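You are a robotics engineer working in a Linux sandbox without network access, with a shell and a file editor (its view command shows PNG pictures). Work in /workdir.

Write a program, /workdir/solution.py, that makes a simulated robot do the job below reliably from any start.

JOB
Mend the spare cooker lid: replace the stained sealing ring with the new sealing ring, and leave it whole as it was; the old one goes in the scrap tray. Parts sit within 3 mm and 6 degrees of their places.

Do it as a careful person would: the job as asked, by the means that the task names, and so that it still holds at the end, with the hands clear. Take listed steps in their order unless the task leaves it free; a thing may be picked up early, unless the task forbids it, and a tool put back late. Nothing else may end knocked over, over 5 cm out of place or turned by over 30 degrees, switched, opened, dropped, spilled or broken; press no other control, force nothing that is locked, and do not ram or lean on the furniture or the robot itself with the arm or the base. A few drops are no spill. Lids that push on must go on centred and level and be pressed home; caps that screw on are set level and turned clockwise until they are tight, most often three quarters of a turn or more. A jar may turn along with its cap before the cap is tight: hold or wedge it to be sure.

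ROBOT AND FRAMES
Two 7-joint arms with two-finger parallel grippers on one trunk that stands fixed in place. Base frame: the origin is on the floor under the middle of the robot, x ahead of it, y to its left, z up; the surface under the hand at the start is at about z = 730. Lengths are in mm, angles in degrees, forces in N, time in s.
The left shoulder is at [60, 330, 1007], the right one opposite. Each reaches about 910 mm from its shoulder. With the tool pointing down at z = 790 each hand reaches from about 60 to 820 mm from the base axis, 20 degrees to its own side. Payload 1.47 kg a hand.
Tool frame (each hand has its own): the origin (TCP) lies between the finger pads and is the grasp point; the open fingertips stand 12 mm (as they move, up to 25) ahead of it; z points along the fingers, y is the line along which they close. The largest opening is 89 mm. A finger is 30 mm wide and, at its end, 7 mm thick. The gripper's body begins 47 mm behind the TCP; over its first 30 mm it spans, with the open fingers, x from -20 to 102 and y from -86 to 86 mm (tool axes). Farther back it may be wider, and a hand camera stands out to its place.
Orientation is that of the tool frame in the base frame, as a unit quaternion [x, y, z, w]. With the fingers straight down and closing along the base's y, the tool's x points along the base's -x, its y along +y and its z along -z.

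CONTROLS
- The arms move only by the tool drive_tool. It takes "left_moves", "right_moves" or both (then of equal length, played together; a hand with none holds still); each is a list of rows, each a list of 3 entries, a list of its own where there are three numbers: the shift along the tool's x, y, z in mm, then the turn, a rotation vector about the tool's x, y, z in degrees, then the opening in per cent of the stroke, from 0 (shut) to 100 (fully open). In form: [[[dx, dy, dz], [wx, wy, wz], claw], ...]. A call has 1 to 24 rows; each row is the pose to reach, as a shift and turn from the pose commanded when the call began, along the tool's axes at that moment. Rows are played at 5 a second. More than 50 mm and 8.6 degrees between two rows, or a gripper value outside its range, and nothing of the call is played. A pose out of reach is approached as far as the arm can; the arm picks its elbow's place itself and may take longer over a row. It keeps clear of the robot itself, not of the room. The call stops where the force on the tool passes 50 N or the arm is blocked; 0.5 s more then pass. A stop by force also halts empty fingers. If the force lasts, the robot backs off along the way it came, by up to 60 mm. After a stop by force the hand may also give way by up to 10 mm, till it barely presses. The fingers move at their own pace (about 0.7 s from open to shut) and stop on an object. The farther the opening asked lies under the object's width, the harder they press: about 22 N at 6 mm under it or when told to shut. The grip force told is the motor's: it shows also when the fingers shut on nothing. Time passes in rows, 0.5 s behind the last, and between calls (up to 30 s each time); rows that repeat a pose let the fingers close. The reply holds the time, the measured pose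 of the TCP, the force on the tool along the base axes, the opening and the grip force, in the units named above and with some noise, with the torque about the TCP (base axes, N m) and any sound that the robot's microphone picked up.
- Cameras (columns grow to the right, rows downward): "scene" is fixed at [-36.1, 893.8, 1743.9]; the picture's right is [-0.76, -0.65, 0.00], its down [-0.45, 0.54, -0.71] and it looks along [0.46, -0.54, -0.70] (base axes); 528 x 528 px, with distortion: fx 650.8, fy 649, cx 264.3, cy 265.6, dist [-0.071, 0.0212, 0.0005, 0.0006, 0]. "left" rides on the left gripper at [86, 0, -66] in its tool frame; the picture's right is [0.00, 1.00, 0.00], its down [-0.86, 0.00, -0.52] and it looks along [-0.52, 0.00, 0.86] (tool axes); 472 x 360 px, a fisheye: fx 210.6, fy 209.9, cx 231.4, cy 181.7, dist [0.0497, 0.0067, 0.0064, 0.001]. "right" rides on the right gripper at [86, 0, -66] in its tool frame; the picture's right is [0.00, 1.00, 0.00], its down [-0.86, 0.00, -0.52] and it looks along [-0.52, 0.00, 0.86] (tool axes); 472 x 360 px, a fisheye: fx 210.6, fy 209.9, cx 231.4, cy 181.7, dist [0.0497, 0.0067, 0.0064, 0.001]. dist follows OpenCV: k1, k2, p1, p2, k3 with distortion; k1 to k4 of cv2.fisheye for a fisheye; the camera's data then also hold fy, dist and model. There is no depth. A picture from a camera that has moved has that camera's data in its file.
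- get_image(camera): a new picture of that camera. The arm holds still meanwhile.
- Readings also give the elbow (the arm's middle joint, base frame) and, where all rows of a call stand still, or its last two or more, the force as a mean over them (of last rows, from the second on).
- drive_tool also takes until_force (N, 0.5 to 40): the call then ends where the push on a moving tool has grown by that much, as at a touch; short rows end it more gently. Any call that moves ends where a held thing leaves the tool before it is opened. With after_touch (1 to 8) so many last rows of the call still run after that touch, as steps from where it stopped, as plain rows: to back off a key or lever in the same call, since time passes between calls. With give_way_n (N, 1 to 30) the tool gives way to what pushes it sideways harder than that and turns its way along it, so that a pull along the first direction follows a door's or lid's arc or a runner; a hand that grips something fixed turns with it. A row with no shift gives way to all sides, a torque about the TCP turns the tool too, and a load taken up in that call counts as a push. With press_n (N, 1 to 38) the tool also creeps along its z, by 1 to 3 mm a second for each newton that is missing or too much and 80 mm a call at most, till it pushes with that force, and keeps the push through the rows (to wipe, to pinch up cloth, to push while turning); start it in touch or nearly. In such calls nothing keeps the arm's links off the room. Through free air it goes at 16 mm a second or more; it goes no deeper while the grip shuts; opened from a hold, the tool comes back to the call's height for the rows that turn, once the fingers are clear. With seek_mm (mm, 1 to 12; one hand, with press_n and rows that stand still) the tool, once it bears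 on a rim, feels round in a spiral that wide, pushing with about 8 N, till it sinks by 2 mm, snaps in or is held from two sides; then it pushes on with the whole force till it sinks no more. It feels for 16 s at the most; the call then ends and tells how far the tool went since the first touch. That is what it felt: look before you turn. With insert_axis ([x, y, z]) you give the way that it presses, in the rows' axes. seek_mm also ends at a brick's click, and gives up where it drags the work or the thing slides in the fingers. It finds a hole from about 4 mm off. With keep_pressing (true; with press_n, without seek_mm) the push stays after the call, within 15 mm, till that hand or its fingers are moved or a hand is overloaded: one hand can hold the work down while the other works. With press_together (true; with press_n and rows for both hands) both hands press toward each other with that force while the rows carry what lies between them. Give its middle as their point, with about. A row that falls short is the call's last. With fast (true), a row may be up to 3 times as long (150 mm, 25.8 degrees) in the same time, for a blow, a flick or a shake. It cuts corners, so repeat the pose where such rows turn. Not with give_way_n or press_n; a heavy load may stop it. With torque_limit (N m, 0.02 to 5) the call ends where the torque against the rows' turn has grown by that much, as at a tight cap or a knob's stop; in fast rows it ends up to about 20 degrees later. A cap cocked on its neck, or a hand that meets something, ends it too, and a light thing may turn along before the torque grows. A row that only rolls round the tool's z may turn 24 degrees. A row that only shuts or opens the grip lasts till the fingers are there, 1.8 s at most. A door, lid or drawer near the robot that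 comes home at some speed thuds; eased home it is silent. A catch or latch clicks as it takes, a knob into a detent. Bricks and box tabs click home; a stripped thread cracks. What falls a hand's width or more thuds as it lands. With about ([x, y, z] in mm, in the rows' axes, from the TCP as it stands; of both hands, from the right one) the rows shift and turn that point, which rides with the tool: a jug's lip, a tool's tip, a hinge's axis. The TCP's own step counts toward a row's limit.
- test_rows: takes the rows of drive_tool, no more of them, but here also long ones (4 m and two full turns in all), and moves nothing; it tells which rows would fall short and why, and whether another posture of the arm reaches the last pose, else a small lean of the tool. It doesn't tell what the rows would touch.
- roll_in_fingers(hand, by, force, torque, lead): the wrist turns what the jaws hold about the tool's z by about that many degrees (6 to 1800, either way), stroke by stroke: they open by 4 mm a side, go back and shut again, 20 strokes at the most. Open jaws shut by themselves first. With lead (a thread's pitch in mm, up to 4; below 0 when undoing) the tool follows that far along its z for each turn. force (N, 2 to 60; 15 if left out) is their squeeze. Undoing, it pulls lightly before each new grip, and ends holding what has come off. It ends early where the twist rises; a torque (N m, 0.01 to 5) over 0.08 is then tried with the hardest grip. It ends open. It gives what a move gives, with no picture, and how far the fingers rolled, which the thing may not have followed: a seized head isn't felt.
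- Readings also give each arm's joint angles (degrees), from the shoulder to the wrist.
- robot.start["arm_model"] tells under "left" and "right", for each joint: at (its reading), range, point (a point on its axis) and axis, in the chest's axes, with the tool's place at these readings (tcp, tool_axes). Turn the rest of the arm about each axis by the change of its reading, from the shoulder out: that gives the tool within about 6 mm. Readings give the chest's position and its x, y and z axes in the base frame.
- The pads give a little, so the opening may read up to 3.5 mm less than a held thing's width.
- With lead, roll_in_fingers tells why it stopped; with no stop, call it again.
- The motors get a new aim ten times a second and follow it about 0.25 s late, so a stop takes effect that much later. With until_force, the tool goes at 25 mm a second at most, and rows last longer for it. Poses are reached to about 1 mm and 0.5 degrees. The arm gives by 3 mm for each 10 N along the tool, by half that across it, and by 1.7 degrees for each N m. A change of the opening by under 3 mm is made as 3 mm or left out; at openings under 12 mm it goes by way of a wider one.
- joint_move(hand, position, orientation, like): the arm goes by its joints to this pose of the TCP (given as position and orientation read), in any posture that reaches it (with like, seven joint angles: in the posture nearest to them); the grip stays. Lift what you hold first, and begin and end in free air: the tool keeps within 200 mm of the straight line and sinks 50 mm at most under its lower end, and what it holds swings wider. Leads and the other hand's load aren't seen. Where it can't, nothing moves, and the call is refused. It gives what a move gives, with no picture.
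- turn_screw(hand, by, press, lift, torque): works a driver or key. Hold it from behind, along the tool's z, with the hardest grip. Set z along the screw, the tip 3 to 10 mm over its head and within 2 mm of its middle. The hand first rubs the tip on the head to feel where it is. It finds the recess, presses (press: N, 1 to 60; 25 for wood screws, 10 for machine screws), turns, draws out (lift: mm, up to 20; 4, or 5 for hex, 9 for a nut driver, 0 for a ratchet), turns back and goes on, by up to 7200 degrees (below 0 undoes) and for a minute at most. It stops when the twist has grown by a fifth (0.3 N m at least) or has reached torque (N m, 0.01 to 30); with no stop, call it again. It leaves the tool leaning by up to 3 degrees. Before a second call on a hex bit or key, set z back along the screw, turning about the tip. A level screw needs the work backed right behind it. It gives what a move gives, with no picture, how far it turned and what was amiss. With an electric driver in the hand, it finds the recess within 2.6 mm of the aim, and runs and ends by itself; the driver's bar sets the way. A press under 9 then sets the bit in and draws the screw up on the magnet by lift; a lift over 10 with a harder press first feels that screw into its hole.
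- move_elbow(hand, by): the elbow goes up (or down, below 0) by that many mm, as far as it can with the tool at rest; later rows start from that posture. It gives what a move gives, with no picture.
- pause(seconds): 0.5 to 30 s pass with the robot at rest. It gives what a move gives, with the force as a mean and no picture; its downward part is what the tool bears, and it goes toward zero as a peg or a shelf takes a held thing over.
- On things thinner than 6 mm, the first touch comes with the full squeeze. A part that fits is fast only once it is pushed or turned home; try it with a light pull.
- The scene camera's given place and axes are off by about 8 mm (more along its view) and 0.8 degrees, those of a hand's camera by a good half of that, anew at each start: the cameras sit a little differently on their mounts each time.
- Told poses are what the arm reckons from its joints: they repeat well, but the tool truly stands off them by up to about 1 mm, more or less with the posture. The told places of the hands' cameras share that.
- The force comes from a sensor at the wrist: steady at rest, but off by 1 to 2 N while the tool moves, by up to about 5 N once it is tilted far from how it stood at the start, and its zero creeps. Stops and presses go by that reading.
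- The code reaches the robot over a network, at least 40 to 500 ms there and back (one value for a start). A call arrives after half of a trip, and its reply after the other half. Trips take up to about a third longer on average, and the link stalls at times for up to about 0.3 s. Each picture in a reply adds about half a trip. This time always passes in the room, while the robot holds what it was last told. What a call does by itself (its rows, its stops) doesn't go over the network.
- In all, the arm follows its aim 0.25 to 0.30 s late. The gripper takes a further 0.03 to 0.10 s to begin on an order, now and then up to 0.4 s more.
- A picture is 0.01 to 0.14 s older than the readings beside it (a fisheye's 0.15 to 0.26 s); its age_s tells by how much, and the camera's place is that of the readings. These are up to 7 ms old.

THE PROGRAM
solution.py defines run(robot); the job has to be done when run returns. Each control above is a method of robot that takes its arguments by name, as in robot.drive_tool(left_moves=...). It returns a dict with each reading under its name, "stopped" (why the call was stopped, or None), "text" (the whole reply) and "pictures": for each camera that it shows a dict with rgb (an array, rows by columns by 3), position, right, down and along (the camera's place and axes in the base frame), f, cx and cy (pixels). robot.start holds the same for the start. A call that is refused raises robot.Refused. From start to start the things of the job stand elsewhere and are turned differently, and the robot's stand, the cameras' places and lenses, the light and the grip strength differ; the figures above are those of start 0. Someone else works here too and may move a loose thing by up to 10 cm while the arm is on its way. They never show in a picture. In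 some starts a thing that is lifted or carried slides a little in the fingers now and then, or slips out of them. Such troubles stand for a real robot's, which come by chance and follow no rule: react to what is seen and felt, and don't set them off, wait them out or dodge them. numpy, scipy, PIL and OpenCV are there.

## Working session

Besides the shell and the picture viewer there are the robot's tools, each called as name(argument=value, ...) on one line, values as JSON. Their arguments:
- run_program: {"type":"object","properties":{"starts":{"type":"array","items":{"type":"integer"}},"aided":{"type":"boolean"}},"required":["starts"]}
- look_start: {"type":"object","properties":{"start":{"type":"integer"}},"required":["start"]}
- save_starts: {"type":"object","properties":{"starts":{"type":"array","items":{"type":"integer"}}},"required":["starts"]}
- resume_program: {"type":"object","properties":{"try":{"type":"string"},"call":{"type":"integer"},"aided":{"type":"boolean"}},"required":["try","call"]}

Start 0 reads:
clock: 0.0
left_position: [429.4, 172.5, 1044.0]
left_orientation: [0.0, 1.0, 0.0, 0.001]
left_wrist_force: [0.0, 0.0, 0.0]
left_moment: [0.0, 0.0, 0.0]
left_gripper_width: 88.8
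left_grasp_force: 0.1
left_joint angles: [62.8, -18.7, -34.2, 119.7, -10.7, 76.2, -147.3]
left_elbow: [61.9, 391.0, 1298.0]
right_position: [380.2, -94.6, 1105.3]
right_orientation: [0.0, 1.0, 0.0, 0.001]
right_wrist_force: [0.0, 0.0, 0.0]
right_moment: [0.0, 0.0, 0.0]
right_gripper_width: 88.8
right_grasp_force: 0.0
right_joint angles: [46.7, -15.5, -8.7, 110.1, -2.4, 85.2, -141.4]
right_elbow: [45.9, -356.0, 1302.8]
chest position: [0.0, -0.1, 1007.3]
chest axes: [[1.0, 0.0, 0.0], [0.0, 1.0, 0.0], [0.0, 0.0, 1.0]]
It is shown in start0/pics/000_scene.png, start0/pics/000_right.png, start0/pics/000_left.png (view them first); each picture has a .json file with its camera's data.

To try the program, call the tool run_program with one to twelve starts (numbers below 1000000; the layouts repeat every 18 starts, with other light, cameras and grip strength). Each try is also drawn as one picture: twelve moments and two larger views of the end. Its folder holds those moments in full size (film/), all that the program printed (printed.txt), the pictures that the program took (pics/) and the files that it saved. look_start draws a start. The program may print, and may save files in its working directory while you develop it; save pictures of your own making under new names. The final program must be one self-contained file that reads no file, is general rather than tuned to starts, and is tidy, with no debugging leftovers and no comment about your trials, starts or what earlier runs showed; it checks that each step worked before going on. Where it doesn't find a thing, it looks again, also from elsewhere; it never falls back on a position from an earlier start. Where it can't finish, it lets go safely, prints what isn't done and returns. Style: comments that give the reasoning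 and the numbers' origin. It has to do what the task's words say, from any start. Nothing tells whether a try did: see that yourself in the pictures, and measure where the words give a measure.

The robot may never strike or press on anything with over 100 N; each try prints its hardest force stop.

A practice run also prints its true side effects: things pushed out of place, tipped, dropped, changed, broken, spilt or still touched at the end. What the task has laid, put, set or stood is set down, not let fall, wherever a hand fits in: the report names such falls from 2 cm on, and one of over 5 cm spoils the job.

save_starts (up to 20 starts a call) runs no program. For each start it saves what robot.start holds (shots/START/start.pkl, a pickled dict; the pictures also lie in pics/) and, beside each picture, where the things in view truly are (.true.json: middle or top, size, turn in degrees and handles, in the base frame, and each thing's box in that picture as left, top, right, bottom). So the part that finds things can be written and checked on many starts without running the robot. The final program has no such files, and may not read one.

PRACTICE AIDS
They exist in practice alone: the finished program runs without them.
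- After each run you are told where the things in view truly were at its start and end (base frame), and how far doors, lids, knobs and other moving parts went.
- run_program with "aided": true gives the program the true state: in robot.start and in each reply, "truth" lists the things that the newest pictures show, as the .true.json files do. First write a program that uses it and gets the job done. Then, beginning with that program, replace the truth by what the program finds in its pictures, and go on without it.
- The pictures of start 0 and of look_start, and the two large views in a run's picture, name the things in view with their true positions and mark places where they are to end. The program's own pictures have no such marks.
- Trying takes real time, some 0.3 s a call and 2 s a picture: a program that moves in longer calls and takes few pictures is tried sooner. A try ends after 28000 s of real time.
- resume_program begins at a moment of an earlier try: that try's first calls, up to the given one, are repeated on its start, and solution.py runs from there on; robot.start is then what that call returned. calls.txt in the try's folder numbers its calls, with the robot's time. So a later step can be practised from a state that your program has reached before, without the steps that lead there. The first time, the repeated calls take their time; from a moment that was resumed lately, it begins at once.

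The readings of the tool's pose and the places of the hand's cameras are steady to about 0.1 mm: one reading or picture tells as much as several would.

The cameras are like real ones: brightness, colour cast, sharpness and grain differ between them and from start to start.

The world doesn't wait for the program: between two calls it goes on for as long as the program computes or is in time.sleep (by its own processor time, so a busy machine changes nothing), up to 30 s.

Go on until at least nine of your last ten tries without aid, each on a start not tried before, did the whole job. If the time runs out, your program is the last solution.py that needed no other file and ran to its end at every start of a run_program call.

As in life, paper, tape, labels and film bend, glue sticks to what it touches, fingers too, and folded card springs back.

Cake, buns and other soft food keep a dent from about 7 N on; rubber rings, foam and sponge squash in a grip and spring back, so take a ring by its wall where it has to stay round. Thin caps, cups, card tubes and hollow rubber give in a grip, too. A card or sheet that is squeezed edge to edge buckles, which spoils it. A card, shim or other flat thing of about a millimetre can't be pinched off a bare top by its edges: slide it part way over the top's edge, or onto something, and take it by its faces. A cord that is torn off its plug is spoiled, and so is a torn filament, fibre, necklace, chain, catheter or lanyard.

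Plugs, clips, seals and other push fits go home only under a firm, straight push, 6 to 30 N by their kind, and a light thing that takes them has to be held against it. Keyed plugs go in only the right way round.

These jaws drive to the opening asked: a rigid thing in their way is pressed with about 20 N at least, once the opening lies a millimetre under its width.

```bash
cd /workdir; ls -laR . | head -50; cat start0/pics/*.json; nproc; free -g; python3 -V
```

```text
.:
total 16
drwxr-xr-x  4 agent agent 4096 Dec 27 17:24 .
drwxr-xr-x 22 root  root  4096 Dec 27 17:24 ..
drwxr-xr-x  2 agent agent 4096 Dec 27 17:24 pics
drwxr-xr-x  3 agent agent 4096 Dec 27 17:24 start0

./pics:
total 8
drwxr-xr-x 2 agent agent 4096 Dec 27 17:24 .
drwxr-xr-x 4 agent agent 4096 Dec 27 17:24 ..

./start0:
total 12
drwxr-xr-x 3 agent agent 4096 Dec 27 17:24 .
drwxr-xr-x 4 agent agent 4096 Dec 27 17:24 ..
drwxr-xr-x 2 agent agent 4096 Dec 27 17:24 pics

./start0/pics:
total 848
drwxr-xr-x 2 agent agent   4096 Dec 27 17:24 .
drwxr-xr-x 3 agent agent   4096 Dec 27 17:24 ..
-rw-r--r-- 1 agent agent    269 Jan  1  1970 000_left.json
-rw-r--r-- 1 agent agent 236591 Jan  1  1970 000_left.png
-rw-r--r-- 1 agent agent    269 Jan  1  1970 000_right.json
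-rw-r--r-- 1 agent agent 247593 Jan  1  1970 000_right.png
-rw-r--r-- 1 agent agent    274 Jan  1  1970 000_scene.json
-rw-r--r-- 1 agent agent 358050 Jan  1  1970 000_scene.png
{"position": [343.1, 172.8, 1109.7], "right": [0.0006, 1.0, -0.0007], "down": [0.8558, -0.0002, 0.5173], "along": [0.5173, -0.0008, -0.8558], "f": 210.6, "cx": 231.4, "cy": 181.7, "fy": 209.9, "dist": [0.0497, 0.0067, 0.0064, 0.001], "model": "fisheye", "age_s": 0.238}{"position": [294.1, -95.2, 1171.3], "right": [0.0014, 1.0, -0.0012], "down": [0.8557, -0.0007, 0.5176], "along": [0.5176, -0.0017, -0.8557], "f": 210.6, "cx": 231.4, "cy": 181.7, "fy": 209.9, "dist": [0.0497, 0.0067, 0.0064, 0.001], "model": "fisheye", "age_s": 0.219}{"position": [-36.1, 893.8, 1743.9], "right": [-0.7631, -0.6463, 0.0], "down": [-0.4542, 0.5363, -0.7114], "along": [0.4598, -0.5429, -0.7028], "f": 650.8, "cx": 264.3, "cy": 265.6, "fy": 649.0, "dist": [-0.071, 0.0212, 0.0005, 0.0006, 0], "model": "radial", "age_s": 0.111}2
               total        used        free      shared  buff/cache   available
Mem:               3           0           3           0           0           3
Swap:              0           0           0
Python 3.13.15
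```

View /workdir/start0/pics/000_scene.png

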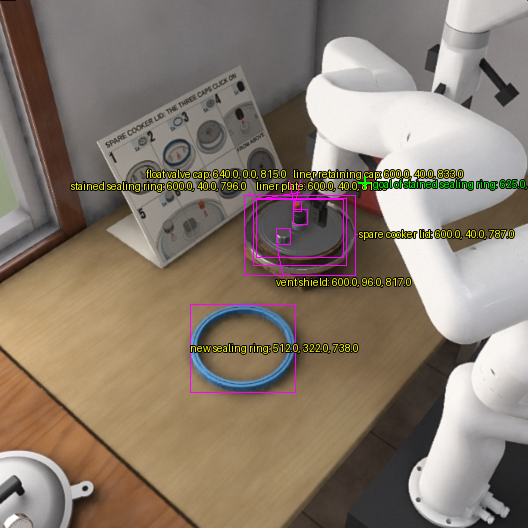

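View /workdir/start0/pics/000_right.png

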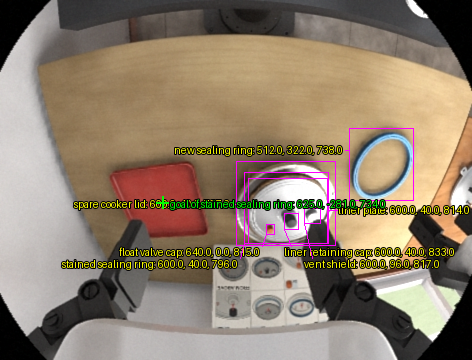

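View /workdir/start0/pics/000_left.png

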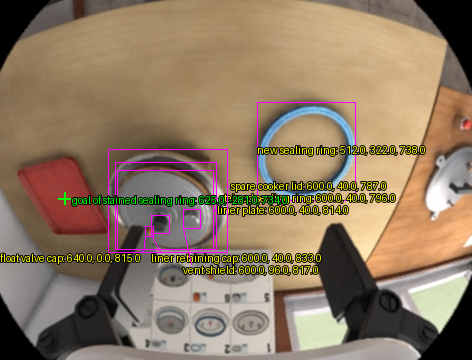

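save_starts(starts=[0,1,2,3,4,5,6,7,8,9,10,11,12,13,14,15,16,17])

```text
shots/0: start.pkl, pics/000_scene.true.json, pics/000_right.true.json, pics/000_left.true.json
shots/1: start.pkl, pics/000_scene.true.json, pics/000_right.true.json, pics/000_left.true.json
shots/2: start.pkl, pics/000_scene.true.json, pics/000_right.true.json, pics/000_left.true.json
shots/3: start.pkl, pics/000_scene.true.json, pics/000_right.true.json, pics/000_left.true.json
shots/4: start.pkl, pics/000_scene.true.json, pics/000_right.true.json, pics/000_left.true.json
shots/5: start.pkl, pics/000_scene.true.json, pics/000_right.true.json, pics/000_left.true.json
shots/6: start.pkl, pics/000_scene.true.json, pics/000_right.true.json, pics/000_left.true.json
shots/7: start.pkl, pics/000_scene.true.json, pics/000_right.true.json, pics/000_left.true.json
shots/8: start.pkl, pics/000_scene.true.json, pics/000_right.true.json, pics/000_left.true.json
shots/9: start.pkl, pics/000_scene.true.json, pics/000_right.true.json, pics/000_left.true.json
shots/10: start.pkl, pics/000_scene.true.json, pics/000_right.true.json, pics/000_left.true.json
shots/11: start.pkl, pics/000_scene.true.json, pics/000_right.true.json, pics/000_left.true.json
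shots/12: start.pkl, pics/000_scene.true.json, pics/000_right.true.json, pics/000_left.true.json
shots/13: start.pkl, pics/000_scene.true.json, pics/000_right.true.json, pics/000_left.true.json
shots/14: start.pkl, pics/000_scene.true.json, pics/000_right.true.json, pics/000_left.true.json
shots/15: start.pkl, pics/000_scene.true.json, pics/000_right.true.json, pics/000_left.true.json
shots/16: start.pkl, pics/000_scene.true.json, pics/000_right.true.json, pics/000_left.true.json
shots/17: start.pkl, pics/000_scene.true.json, pics/000_right.true.json, pics/000_left.true.json
```

```bash
cd /workdir; ls shots/0 shots/0/pics; cat shots/0/pics/000_scene.true.json; echo; python3 -c "
import pickle
d=pickle.load(open('shots/0/start.pkl','rb'))
for k,v in d.items():
    if k!='pictures': print(k, v)
for k,v in d['pictures'].items():
    print(k,{a:(b if a!='rgb' else b.shape) for a,b in v.items()})
"; pip list 2>/dev/null
```

```text
shots/0:
pics
start.pkl

shots/0/pics:
000_left.json
000_left.png
000_left.true.json
000_right.json
000_right.png
000_right.true.json
000_scene.json
000_scene.png
000_scene.true.json
{"time_s": 0.0, "things": [{"name": "new sealing ring", "centre": [512.0, 322.0, 738.0], "size": [200.0, 200.0, 16.0], "yaw": 60.0, "tilt": 0, "foot_top_z": [730.0, 746.0], "box": [190, 304, 295, 392]}, {"name": "liner plate", "centre": [600.0, 40.0, 814.0], "size": [188.0, 188.0, 19.0], "yaw": -90.0, "tilt": 0, "foot_top_z": [804.0, 823.0], "box": [256, 199, 343, 257]}, {"name": "liner retaining cap", "centre": [600.0, 40.0, 833.0], "size": [26.0, 26.0, 20.0], "yaw": -90.0, "tilt": 0, "foot_top_z": [823.0, 843.0], "box": [293, 209, 307, 224]}, {"name": "vent shield", "centre": [600.0, 96.0, 817.0], "size": [30.0, 30.0, 19.0], "yaw": -90.0, "tilt": 0, "foot_top_z":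 [807.0, 826.0], "box": [276, 228, 290, 244]}, {"name": "float valve cap", "centre": [640.0, 0.0, 815.0], "size": [16.0, 16.0, 16.0], "yaw": -90.0, "tilt": 0, "foot_top_z": [807.0, 823.0], "box": [293, 201, 301, 211]}, {"name": "stained sealing ring", "centre": [600.0, 40.0, 796.0], "size": [200.0, 200.0, 16.0], "yaw": -90.0, "tilt": 0, "foot_top_z": [788.0, 804.0], "box": [253, 198, 346, 265]}, {"name": "scrap", "top": [625.0, -281.0, 734.0], "size": [224.0, 224.0], "yaw": -83.0}, {"name": "spare cooker lid", "centre": [600.0, 40.0, 787.0], "size": [240.0, 240.0, 98.0], "yaw": -90.0, "tilt": 0, "foot_top_z": [738.0, 836.0], "box": [244, 195, 355, 275]}]}
stopped None
text clock: 0.0
left_position: [429.4, 172.5, 1044.0]
left_orientation: [0.0, 1.0, 0.0, 0.001]
left_wrist_force: [0.0, 0.0, 0.0]
left_moment: [0.0, 0.0, 0.0]
left_gripper_width: 88.8
left_grasp_force: 0.1
left_joint angles: [62.8, -18.7, -34.2, 119.7, -10.7, 76.2, -147.3]
left_elbow: [61.9, 391.0, 1298.0]
right_position: [380.2, -94.6, 1105.3]
right_orientation: [0.0, 1.0, 0.0, 0.001]
right_wrist_force: [0.0, 0.0, 0.0]
right_moment: [0.0, 0.0, 0.0]
right_gripper_width: 88.8
right_grasp_force: 0.0
right_joint angles: [46.7, -15.5, -8.7, 110.1, -2.4, 85.2, -141.4]
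right_elbow: [45.9, -356.0, 1302.8]
chest position: [0.0, -0.1, 1007.3]
chest axes: [[1.0, 0.0, 0.0], [0.0, 1.0, 0.0], [0.0, 0.0, 1.0]]
clock 0.0
left_position [429.4, 172.5, 1044.0]
left_orientation [0.0, 1.0, 0.0, 0.001]
left_wrist_force [0.0, 0.0, 0.0]
left_moment [0.0, 0.0, 0.0]
left_gripper_width 88.8
left_grasp_force 0.1
left_joint angles [62.8, -18.7, -34.2, 119.7, -10.7, 76.2, -147.3]
left_elbow [61.9, 391.0, 1298.0]
right_position [380.2, -94.6, 1105.3]
right_orientation [0.0, 1.0, 0.0, 0.001]
right_wrist_force [0.0, 0.0, 0.0]
right_moment [0.0, 0.0, 0.0]
right_gripper_width 88.8
right_grasp_force 0.0
right_joint angles [46.7, -15.5, -8.7, 110.1, -2.4, 85.2, -141.4]
right_elbow [45.9, -356.0, 1302.8]
chest position [0.0, -0.1, 1007.3]
chest axes [[1.0, 0.0, 0.0], [0.0, 1.0, 0.0], [0.0, 0.0, 1.0]]
arm_model {'left': {'at': [62.81, -18.73, -34.16, 119.68, -10.71, 76.17, -147.35], 'range': [[-175.0, 175.0], [-116.0, 118.0], [-175.0, 175.0], [-3.0, 181.0], [-175.0, 175.0], [-95.0, 178.0], [-175.0, 175.0]], 'point': [[60.0, 330.0, 0.0], [60.0, 330.0, 0.0], [17.0, 413.7, 277.5], [62.0, 390.6, 291.4], [365.1, 213.4, 283.9], [365.1, 213.4, 283.9], [429.2, 172.4, 186.9]], 'axis': [[0.0, 0.0, -1.0], [0.8895, 0.457, 0.0], [0.1468, -0.2856, -0.947], [0.4929, 0.8512, -0.1803], [-0.8178, 0.524, 0.2381], [0.5396, 0.8419, 0.0002], [-0.001, 0.0004, 1.0]], 'slides': [False, False, False, False, False, False, False], 'tcp': [429.4, 172.3, 37.1], 'tool_axes': [[-1.0, 0.0, -0.001], [0.0, 1.0, -0.0004], [0.001, -0.0004, -1.0]]}, 'right': {'at': [46.67, -15.47, -8.65, 110.06, -2.38, 85.21, -141.43], 'range': [[-175.0, 175.0], [-116.0, 118.0], [-175.0, 175.0], [-3.0, 181.0], [-175.0, 175.0], [-95.0, 178.0], [-175.0, 175.0]], 'point': [[60.0, -330.0, 0.0], [60.0, -330.0, 0.0], [6.4, -386.9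, 282.4], [46.4, -355.9, 296.2], [320.4, -141.8, 345.0], [320.4, -141.8, 345.0], [380.0, -94.5, 248.1]], 'axis': [[0.0, 0.0, 1.0], [-0.7275, 0.6862, 0.0], [-0.183, -0.1941, 0.9638], [-0.6197, 0.7838, 0.0401], [0.7797, 0.6207, -0.0829], [-0.6229, 0.7823, -0.0012], [0.0013, -0.0005, -1.0]], 'slides': [False, False, False, False, False, False, False], 'tcp': [380.2, -94.6, 98.3], 'tool_axes': [[-1.0, 0.0007, -0.0013], [0.0007, 1.0, -0.0005], [0.0013, -0.0005, -1.0]]}}
scene {'position': array([ -36.1,  893.8, 1743.9]), 'right': array([-0.7631, -0.6463,  0.    ]), 'down': array([-0.4542,  0.5363, -0.7114]), 'along': array([ 0.4598, -0.5429, -0.7028]), 'f': 650.8, 'cx': 264.3, 'cy': 265.6, 'fy': 649.0, 'dist': array([-0.071 ,  0.0212,  0.0005,  0.0006,  0.    ]), 'model': 'radial', 'age_s': 0.111, 'rgb': (528, 528, 3)}
right {'position': array([ 294.1,  -95.2, 1171.3]), 'right': array([ 0.0014,  1.    , -0.0012]), 'down': array([ 8.557e-01, -7.000e-04,  5.176e-01]), 'along': array([ 0.5176, -0.0017, -0.8557]), 'f': 210.6, 'cx': 231.4, 'cy': 181.7, 'fy': 209.9, 'dist': array([0.0497, 0.0067, 0.0064, 0.001 ]), 'model': 'fisheye', 'age_s': 0.219, 'rgb': (360, 472, 3)}
left {'position': array([ 343.1,  172.8, 1109.7]), 'right': array([ 6.e-04,  1.e+00, -7.e-04]), 'down': array([ 8.558e-01, -2.000e-04,  5.173e-01]), 'along': array([ 5.173e-01, -8.000e-04, -8.558e-01]), 'f': 210.6, 'cx': 231.4, 'cy': 181.7, 'fy': 209.9, 'dist': array([0.0497, 0.0067, 0.0064, 0.001 ]), 'model': 'fisheye', 'age_s': 0.238, 'rgb': (360, 472, 3)}
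```

```bash
cd /workdir; mkdir -p v; python3 -c "
import pickle,json,cv2,numpy as np
from PIL import Image
for s in range(18):
    d=pickle.load(open(f'shots/{s}/start.pkl','rb'))
    th={}
    for c in ['scene','left','right']:
        for t in json.load(open(f'shots/{s}/pics/000_{c}.true.json'))['things']: th[t['name']]=t
    print(s,d['left_position'],d['right_position'],d['left_orientation'],d['pictures']['scene']['position'])
    for n,t in th.items(): print('   ',n,t.get('centre',t.get('top')),t['size'],t['yaw'],t.get('foot_top_z'))
ims=[pickle.load(open(f'shots/{s}/start.pkl','rb'))['pictures']['scene']['rgb'] for s in range(18)]
for k in range(2):
    Image.fromarray(np.vstack([np.hstack(ims[k*9+i*3:k*9+i*3+3]) for i in range(3)])).save(f'v/sc{k}.png')
im=ims[0]
Image.fromarray(cv2.resize(im[50:300,80:380],None,fx=4,fy=4,interpolation=cv2.INTER_CUBIC)).save('v/a.png')
"
```

```text
0 [429.4, 172.5, 1044.0] [380.2, -94.6, 1105.3] [0.0, 1.0, 0.0, 0.001] [ -36.1  893.8 1743.9]
    new sealing ring [512.0, 322.0, 738.0] [200.0, 200.0, 16.0] 60.0 [730.0, 746.0]
    liner plate [600.0, 40.0, 814.0] [188.0, 188.0, 19.0] -90.0 [804.0, 823.0]
    liner retaining cap [600.0, 40.0, 833.0] [26.0, 26.0, 20.0] -90.0 [823.0, 843.0]
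    vent shield [600.0, 96.0, 817.0] [30.0, 30.0, 19.0] -90.0 [807.0, 826.0]
    float valve cap [640.0, 0.0, 815.0] [16.0, 16.0, 16.0] -90.0 [807.0, 823.0]
    stained sealing ring [600.0, 40.0, 796.0] [200.0, 200.0, 16.0] -90.0 [788.0, 804.0]
    scrap [625.0, -281.0, 734.0] [224.0, 224.0] -83.0 None
    spare cooker lid [600.0, 40.0, 787.0] [240.0, 240.0, 98.0] -90.0 [738.0, 836.0]
1 [442.9, 134.7, 1023.8] [390.7, -248.3, 1055.4] [0.0, 1.0, -0.001, 0.001] [ 475.5  664.2 1461.1]
    new sealing ring [689.0, 219.0, 738.0] [200.0, 200.0, 16.0] -68.0 [730.0, 746.0]
    liner plate [700.0, -60.0, 814.0] [188.0, 188.0, 19.0] -90.0 [804.0, 823.0]
    liner retaining cap [700.0, -60.0, 833.0] [26.0, 26.0, 20.0] -90.0 [823.0, 843.0]
    vent shield [700.0, -4.0, 817.0] [30.0, 30.0, 19.0] -90.0 [807.0, 826.0]
    float valve cap [740.0, -100.0, 815.0] [16.0, 16.0, 16.0] -90.0 [807.0, 823.0]
    stained sealing ring [700.0, -60.0, 796.0] [200.0, 200.0, 16.0] -90.0 [788.0, 804.0]
    scrap [640.0, -350.0, 734.0] [224.0, 224.0] -98.0 None
    spare cooker lid [700.0, -60.0, 787.0] [240.0, 240.0, 98.0] -90.0 [738.0, 836.0]
    scrap tray [640.0, -350.0, 740.0] [230.0, 230.0, 20.0] -98.0 [730.0, 750.0]
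2 [365.1, 140.2, 1095.6] [540.8, -342.8, 1007.6] [0.0, 1.0, -0.001, 0.0] [ 335.4  590.1 1603.6]
    new sealing ring [631.0, 294.0, 738.0] [200.0, 200.0, 16.0] 117.0 [730.0, 746.0]
    liner plate [650.0, -60.0, 814.0] [188.0, 188.0, 19.0] -90.0 [804.0, 823.0]
    liner retaining cap [650.0, -60.0, 833.0] [26.0, 26.0, 20.0] -90.0 [823.0, 843.0]
    vent shield [650.0, -4.0, 817.0] [30.0, 30.0, 19.0] -90.0 [807.0, 826.0]
    float valve cap [690.0, -100.0, 815.0] [16.0, 16.0, 16.0] -90.0 [807.0, 823.0]
    stained sealing ring [650.0, -60.0, 796.0] [200.0, 200.0, 16.0] -90.0 [788.0, 804.0]
    scrap [587.0, -329.0, 734.0] [224.0, 224.0] -89.0 None
    scrap tray [587.0, -329.0, 740.0] [230.0, 230.0, 20.0] -89.0 [730.0, 750.0]
    spare cooker lid [650.0, -60.0, 787.0] [240.0, 240.0, 98.0] -90.0 [738.0, 836.0]
3 [461.7, 268.9, 1019.7] [364.2, -142.7, 1081.4] [-0.001, 1.0, 0.0, 0.0] [ 309.5 -197.7 1803.2]
    new sealing ring [582.0, 326.0, 738.0] [200.0, 200.0, 16.0] 45.0 [730.0, 746.0]
    liner plate [600.0, 40.0, 814.0] [188.0, 188.0, 19.0] -90.0 [804.0, 823.0]
    liner retaining cap [600.0, 40.0, 833.0] [26.0, 26.0, 20.0] -90.0 [823.0, 843.0]
    vent shield [600.0, 96.0, 817.0] [30.0, 30.0, 19.0] -90.0 [807.0, 826.0]
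    float valve cap [640.0, 0.0, 815.0] [16.0, 16.0, 16.0] -90.0 [807.0, 823.0]
    stained sealing ring [600.0, 40.0, 796.0] [200.0, 200.0, 16.0] -90.0 [788.0, 804.0]
    scrap [660.0, -247.0, 734.0] [224.0, 224.0] -88.0 None
    spare cooker lid [600.0, 40.0, 787.0] [240.0, 240.0, 98.0] -90.0 [738.0, 836.0]
4 [359.4, 155.0, 1094.2] [411.5, -212.2, 1073.5] [0.0, 1.0, 0.001, -0.001] [ 120.3  718.2 1472.1]
    new sealing ring [483.0, 330.0, 738.0] [200.0, 200.0, 16.0] -121.0 [730.0, 746.0]
    liner plate [550.0, -10.0, 814.0] [188.0, 188.0, 19.0] -90.0 [804.0, 823.0]
    liner retaining cap [550.0, -10.0, 833.0] [26.0, 26.0, 20.0] -90.0 [823.0, 843.0]
    vent shield [550.0, 46.0, 817.0] [30.0, 30.0, 19.0] -90.0 [807.0, 826.0]
    float valve cap [590.0, -50.0, 815.0] [16.0, 16.0, 16.0] -90.0 [807.0, 823.0]
    stained sealing ring [550.0, -10.0, 796.0] [200.0, 200.0, 16.0] -90.0 [788.0, 804.0]
    scrap [524.0, -322.0, 734.0] [224.0, 224.0] -111.0 None
    scrap tray [524.0, -322.0, 740.0] [230.0, 230.0, 20.0] -111.0 [730.0, 750.0]
    spare cooker lid [550.0, -10.0, 787.0] [240.0, 240.0, 98.0] -90.0 [738.0, 836.0]
5 [422.3, 189.3, 1068.3] [406.5, -220.2, 1051.6] [0.0, 1.0, 0.0, 0.0] [ 127.2  742.3 1382.4]
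    new sealing ring [567.0, 293.0, 738.0] [200.0, 200.0, 16.0] 20.0 [730.0, 746.0]
    liner plate [550.0, -10.0, 814.0] [188.0, 188.0, 19.0] -90.0 [804.0, 823.0]
    liner retaining cap [550.0, -10.0, 833.0] [26.0, 26.0, 20.0] -90.0 [823.0, 843.0]
    vent shield [550.0, 46.0, 817.0] [30.0, 30.0, 19.0] -90.0 [807.0, 826.0]
    float valve cap [590.0, -50.0, 815.0] [16.0, 16.0, 16.0] -90.0 [807.0, 823.0]
    stained sealing ring [550.0, -10.0, 796.0] [200.0, 200.0, 16.0] -90.0 [788.0, 804.0]
    scrap [633.0, -318.0, 734.0] [224.0, 224.0] -92.0 None
    spare cooker lid [550.0, -10.0, 787.0] [240.0, 240.0, 98.0] -90.0 [738.0, 836.0]
    scrap tray [633.0, -318.0, 740.0] [230.0, 230.0, 20.0] -92.0 [730.0, 750.0]
6 [377.4, 104.8, 1096.6] [449.6, -270.2, 1036.5] [0.0, 1.0, 0.0, 0.001] [ 237.   707.2 1452. ]
    new sealing ring [569.0, 266.0, 738.0] [200.0, 200.0, 16.0] -51.0 [730.0, 746.0]
    liner plate [600.0, -60.0, 814.0] [188.0, 188.0, 19.0] -90.0 [804.0, 823.0]
    liner retaining cap [600.0, -60.0, 833.0] [26.0, 26.0, 20.0] -90.0 [823.0, 843.0]
    vent shield [600.0, -4.0, 817.0] [30.0, 30.0, 19.0] -90.0 [807.0, 826.0]
    float valve cap [640.0, -100.0, 815.0] [16.0, 16.0, 16.0] -90.0 [807.0, 823.0]
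    stained sealing ring [600.0, -60.0, 796.0] [200.0, 200.0, 16.0] -90.0 [788.0, 804.0]
    scrap [648.0, -337.0, 734.0] [224.0, 224.0] -83.0 None
    scrap tray [648.0, -337.0, 740.0] [230.0, 230.0, 20.0] -83.0 [730.0, 750.0]
    spare cooker lid [600.0, -60.0, 787.0] [240.0, 240.0, 98.0] -90.0 [738.0, 836.0]
7 [409.0, 215.7, 1032.8] [356.3, -163.0, 1101.2] [0.0, 1.0, 0.0, 0.0] [ 360.7  539.3 1617.8]
    new sealing ring [655.0, 289.0, 738.0] [200.0, 200.0, 16.0] -82.0 [730.0, 746.0]
    liner plate [650.0, -10.0, 814.0] [188.0, 188.0, 19.0] -90.0 [804.0, 823.0]
    liner retaining cap [650.0, -10.0, 833.0] [26.0, 26.0, 20.0] -90.0 [823.0, 843.0]
    vent shield [650.0, 46.0, 817.0] [30.0, 30.0, 19.0] -90.0 [807.0, 826.0]
    float valve cap [690.0, -50.0, 815.0] [16.0, 16.0, 16.0] -90.0 [807.0, 823.0]
    stained sealing ring [650.0, -10.0, 796.0] [200.0, 200.0, 16.0] -90.0 [788.0, 804.0]
    scrap [610.0, -276.0, 734.0] [224.0, 224.0] -86.0 None
    spare cooker lid [650.0, -10.0, 787.0] [240.0, 240.0, 98.0] -90.0 [738.0, 836.0]
8 [440.9, 142.7, 1061.6] [341.0, -191.8, 1112.5] [-0.001, 1.0, 0.0, 0.0] [ 196.7 -313.2 2174.3]
    new sealing ring [555.0, 283.0, 738.0] [200.0, 200.0, 16.0] -5.0 [730.0, 746.0]
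    liner plate [600.0, -60.0, 814.0] [188.0, 188.0, 19.0] -90.0 [804.0, 823.0]
    liner retaining cap [600.0, -60.0, 833.0] [26.0, 26.0, 20.0] -90.0 [823.0, 843.0]
    vent shield [600.0, -4.0, 817.0] [30.0, 30.0, 19.0] -90.0 [807.0, 826.0]
    float valve cap [640.0, -100.0, 815.0] [16.0, 16.0, 16.0] -90.0 [807.0, 823.0]
    stained sealing ring [600.0, -60.0, 796.0] [200.0, 200.0, 16.0] -90.0 [788.0, 804.0]
    scrap [582.0, -371.0, 734.0] [224.0, 224.0] -67.0 None
    spare cooker lid [600.0, -60.0, 787.0] [240.0, 240.0, 98.0] -90.0 [738.0, 836.0]
9 [424.5, 184.6, 1041.4] [417.6, -200.8, 1059.9] [0.0, 1.0, -0.001, 0.001] [ 105.1  986.8 1587.5]
    new sealing ring [452.0, 265.0, 738.0] [200.0, 200.0, 16.0] -103.0 [730.0, 746.0]
    liner plate [550.0, -10.0, 814.0] [188.0, 188.0, 19.0] -90.0 [804.0, 823.0]
    liner retaining cap [550.0, -10.0, 833.0] [26.0, 26.0, 20.0] -90.0 [823.0, 843.0]
    vent shield [550.0, 46.0, 817.0] [30.0, 30.0, 19.0] -90.0 [807.0, 826.0]
    float valve cap [590.0, -50.0, 815.0] [16.0, 16.0, 16.0] -90.0 [807.0, 823.0]
    stained sealing ring [550.0, -10.0, 796.0] [200.0, 200.0, 16.0] -90.0 [788.0, 804.0]
    scrap [488.0, -319.0, 734.0] [224.0, 224.0] -84.0 None
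    spare cooker lid [550.0, -10.0, 787.0] [240.0, 240.0, 98.0] -90.0 [738.0, 836.0]
    scrap tray [488.0, -319.0, 740.0] [230.0, 230.0, 20.0] -84.0 [730.0, 750.0]
10 [469.3, 255.4, 1022.1] [364.5, -143.2, 1091.9] [-0.001, 1.0, 0.0, 0.0] [ 287.4  818.9 1381.5]
    new sealing ring [477.0, 329.0, 738.0] [200.0, 200.0, 16.0] -66.0 [730.0, 746.0]
    liner plate [600.0, 40.0, 814.0] [188.0, 188.0, 19.0] -90.0 [804.0, 823.0]
    liner retaining cap [600.0, 40.0, 833.0] [26.0, 26.0, 20.0] -90.0 [823.0, 843.0]
    vent shield [600.0, 96.0, 817.0] [30.0, 30.0, 19.0] -90.0 [807.0, 826.0]
    float valve cap [640.0, 0.0, 815.0] [16.0, 16.0, 16.0] -90.0 [807.0, 823.0]
    stained sealing ring [600.0, 40.0, 796.0] [200.0, 200.0, 16.0] -90.0 [788.0, 804.0]
    scrap [550.0, -255.0, 734.0] [224.0, 224.0] -89.0 None
    spare cooker lid [600.0, 40.0, 787.0] [240.0, 240.0, 98.0] -90.0 [738.0, 836.0]
    scrap tray [550.0, -255.0, 740.0] [230.0, 230.0, 20.0] -89.0 [730.0, 750.0]
11 [352.9, 169.9, 1106.2] [439.1, -145.5, 1018.7] [0.0, 1.0, 0.0, 0.0] [  80.7  627.3 1438.6]
    new sealing ring [623.0, 304.0, 738.0] [200.0, 200.0, 16.0] 56.0 [730.0, 746.0]
    liner plate [650.0, -10.0, 814.0] [188.0, 188.0, 19.0] -90.0 [804.0, 823.0]
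    liner retaining cap [650.0, -10.0, 833.0] [26.0, 26.0, 20.0] -90.0 [823.0, 843.0]
    vent shield [650.0, 46.0, 817.0] [30.0, 30.0, 19.0] -90.0 [807.0, 826.0]
    float valve cap [690.0, -50.0, 815.0] [16.0, 16.0, 16.0] -90.0 [807.0, 823.0]
    stained sealing ring [650.0, -10.0, 796.0] [200.0, 200.0, 16.0] -90.0 [788.0, 804.0]
    scrap [584.0, -309.0, 734.0] [224.0, 224.0] -61.0 None
    spare cooker lid [650.0, -10.0, 787.0] [240.0, 240.0, 98.0] -90.0 [738.0, 836.0]
    scrap tray [584.0, -309.0, 740.0] [230.0, 230.0, 20.0] -61.0 [730.0, 750.0]
12 [423.2, 188.0, 1025.4] [432.9, -163.3, 1027.7] [-0.001, 1.0, 0.0, 0.0] [ 213.3  641.4 1517.5]
    new sealing ring [586.0, 318.0, 738.0] [200.0, 200.0, 16.0] 67.0 [730.0, 746.0]
    liner plate [600.0, 40.0, 814.0] [188.0, 188.0, 19.0] -90.0 [804.0, 823.0]
    liner retaining cap [600.0, 40.0, 833.0] [26.0, 26.0, 20.0] -90.0 [823.0, 843.0]
    vent shield [600.0, 96.0, 817.0] [30.0, 30.0, 19.0] -90.0 [807.0, 826.0]
    float valve cap [640.0, 0.0, 815.0] [16.0, 16.0, 16.0] -90.0 [807.0, 823.0]
    stained sealing ring [600.0, 40.0, 796.0] [200.0, 200.0, 16.0] -90.0 [788.0, 804.0]
    scrap [515.0, -245.0, 734.0] [224.0, 224.0] -91.0 None
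    scrap tray [515.0, -245.0, 740.0] [230.0, 230.0, 20.0] -91.0 [730.0, 750.0]
    spare cooker lid [600.0, 40.0, 787.0] [240.0, 240.0, 98.0] -90.0 [738.0, 836.0]
13 [409.2, 215.2, 1065.2] [437.6, -224.4, 1044.5] [0.0, 1.0, 0.0, 0.0] [ 213.5  707.7 1487.4]
    new sealing ring [524.0, 314.0, 738.0] [200.0, 200.0, 16.0] -59.0 [730.0, 746.0]
    liner plate [600.0, -10.0, 814.0] [188.0, 188.0, 19.0] -90.0 [804.0, 823.0]
    liner retaining cap [600.0, -10.0, 833.0] [26.0, 26.0, 20.0] -90.0 [823.0, 843.0]
    vent shield [600.0, 46.0, 817.0] [30.0, 30.0, 19.0] -90.0 [807.0, 826.0]
    float valve cap [640.0, -50.0, 815.0] [16.0, 16.0, 16.0] -90.0 [807.0, 823.0]
    stained sealing ring [600.0, -10.0, 796.0] [200.0, 200.0, 16.0] -90.0 [788.0, 804.0]
    scrap [587.0, -283.0, 734.0] [224.0, 224.0] -82.0 None
    scrap tray [587.0, -283.0, 740.0] [230.0, 230.0, 20.0] -82.0 [730.0, 750.0]
    spare cooker lid [600.0, -10.0, 787.0] [240.0, 240.0, 98.0] -90.0 [738.0, 836.0]
14 [429.4, 171.7, 1022.8] [417.2, -200.4, 1073.9] [0.0, 1.0, 0.0, -0.001] [ 382.2  702.1 1524. ]
    new sealing ring [437.0, 282.0, 738.0] [200.0, 200.0, 16.0] 59.0 [730.0, 746.0]
    liner plate [550.0, -10.0, 814.0] [188.0, 188.0, 19.0] -90.0 [804.0, 823.0]
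    liner retaining cap [550.0, -10.0, 833.0] [26.0, 26.0, 20.0] -90.0 [823.0, 843.0]
    vent shield [550.0, 46.0, 817.0] [30.0, 30.0, 19.0] -90.0 [807.0, 826.0]
    float valve cap [590.0, -50.0, 815.0] [16.0, 16.0, 16.0] -90.0 [807.0, 823.0]
    stained sealing ring [550.0, -10.0, 796.0] [200.0, 200.0, 16.0] -90.0 [788.0, 804.0]
    scrap [449.0, -278.0, 734.0] [224.0, 224.0] -90.0 None
    spare cooker lid [550.0, -10.0, 787.0] [240.0, 240.0, 98.0] -90.0 [738.0, 836.0]
    scrap tray [449.0, -278.0, 740.0] [230.0, 230.0, 20.0] -90.0 [730.0, 750.0]
15 [455.1, 270.5, 1033.4] [450.9, -104.6, 1052.0] [0.0, 1.0, 0.0, 0.0] [ 280.1  678.  1610.4]
    new sealing ring [614.0, 411.0, 738.0] [200.0, 200.0, 16.0] 104.0 [730.0, 746.0]
    liner plate [700.0, 90.0, 814.0] [188.0, 188.0, 19.0] -90.0 [804.0, 823.0]
    liner retaining cap [700.0, 90.0, 833.0] [26.0, 26.0, 20.0] -90.0 [823.0, 843.0]
    vent shield [700.0, 146.0, 817.0] [30.0, 30.0, 19.0] -90.0 [807.0, 826.0]
    float valve cap [740.0, 50.0, 815.0] [16.0, 16.0, 16.0] -90.0 [807.0, 823.0]
    stained sealing ring [700.0, 90.0, 796.0] [200.0, 200.0, 16.0] -90.0 [788.0, 804.0]
    scrap [712.0, -200.0, 734.0] [224.0, 224.0] -80.0 None
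    spare cooker lid [700.0, 90.0, 787.0] [240.0, 240.0, 98.0] -90.0 [738.0, 836.0]
    scrap tray [712.0, -200.0, 740.0] [230.0, 230.0, 20.0] -80.0 [730.0, 750.0]
16 [439.0, 146.3, 1011.2] [489.4, -311.2, 1030.9] [0.0, 1.0, 0.0, 0.0] [ 298.8 -211.5 1835.8]
    new sealing ring [600.0, 266.0, 738.0] [200.0, 200.0, 16.0] -54.0 [730.0, 746.0]
    liner plate [550.0, -60.0, 814.0] [188.0, 188.0, 19.0] -90.0 [804.0, 823.0]
    liner retaining cap [550.0, -60.0, 833.0] [26.0, 26.0, 20.0] -90.0 [823.0, 843.0]
    vent shield [550.0, -4.0, 817.0] [30.0, 30.0, 19.0] -90.0 [807.0, 826.0]
    float valve cap [590.0, -100.0, 815.0] [16.0, 16.0, 16.0] -90.0 [807.0, 823.0]
    stained sealing ring [550.0, -60.0, 796.0] [200.0, 200.0, 16.0] -90.0 [788.0, 804.0]
    scrap [550.0, -354.0, 734.0] [224.0, 224.0] -102.0 None
    scrap tray [550.0, -354.0, 740.0] [230.0, 230.0, 20.0] -102.0 [730.0, 750.0]
    spare cooker lid [550.0, -60.0, 787.0] [240.0, 240.0, 98.0] -90.0 [738.0, 836.0]
    leaflet [838.0, -152.0, 863.0] [420.0, 193.0, 265.0] -83.0 [730.0, 995.0]
17 [410.1, 214.4, 1080.1] [433.1, -162.1, 1043.1] [-0.001, 1.0, 0.0, 0.001] [ 346.8  811.7 1476.9]
    new sealing ring [592.0, 391.0, 738.0] [200.0, 200.0, 16.0] 179.0 [730.0, 746.0]
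    liner plate [650.0, 90.0, 814.0] [188.0, 188.0, 19.0] -90.0 [804.0, 823.0]
    liner retaining cap [650.0, 90.0, 833.0] [26.0, 26.0, 20.0] -90.0 [823.0, 843.0]
    vent shield [650.0, 146.0, 817.0] [30.0, 30.0, 19.0] -90.0 [807.0, 826.0]
    float valve cap [690.0, 50.0, 815.0] [16.0, 16.0, 16.0] -90.0 [807.0, 823.0]
    stained sealing ring [650.0, 90.0, 796.0] [200.0, 200.0, 16.0] -90.0 [788.0, 804.0]
    scrap [692.0, -221.0, 734.0] [224.0, 224.0] -103.0 None
    scrap tray [692.0, -221.0, 740.0] [230.0, 230.0, 20.0] -103.0 [730.0, 750.0]
    spare cooker lid [650.0, 90.0, 787.0] [240.0, 240.0, 98.0] -90.0 [738.0, 836.0]
```

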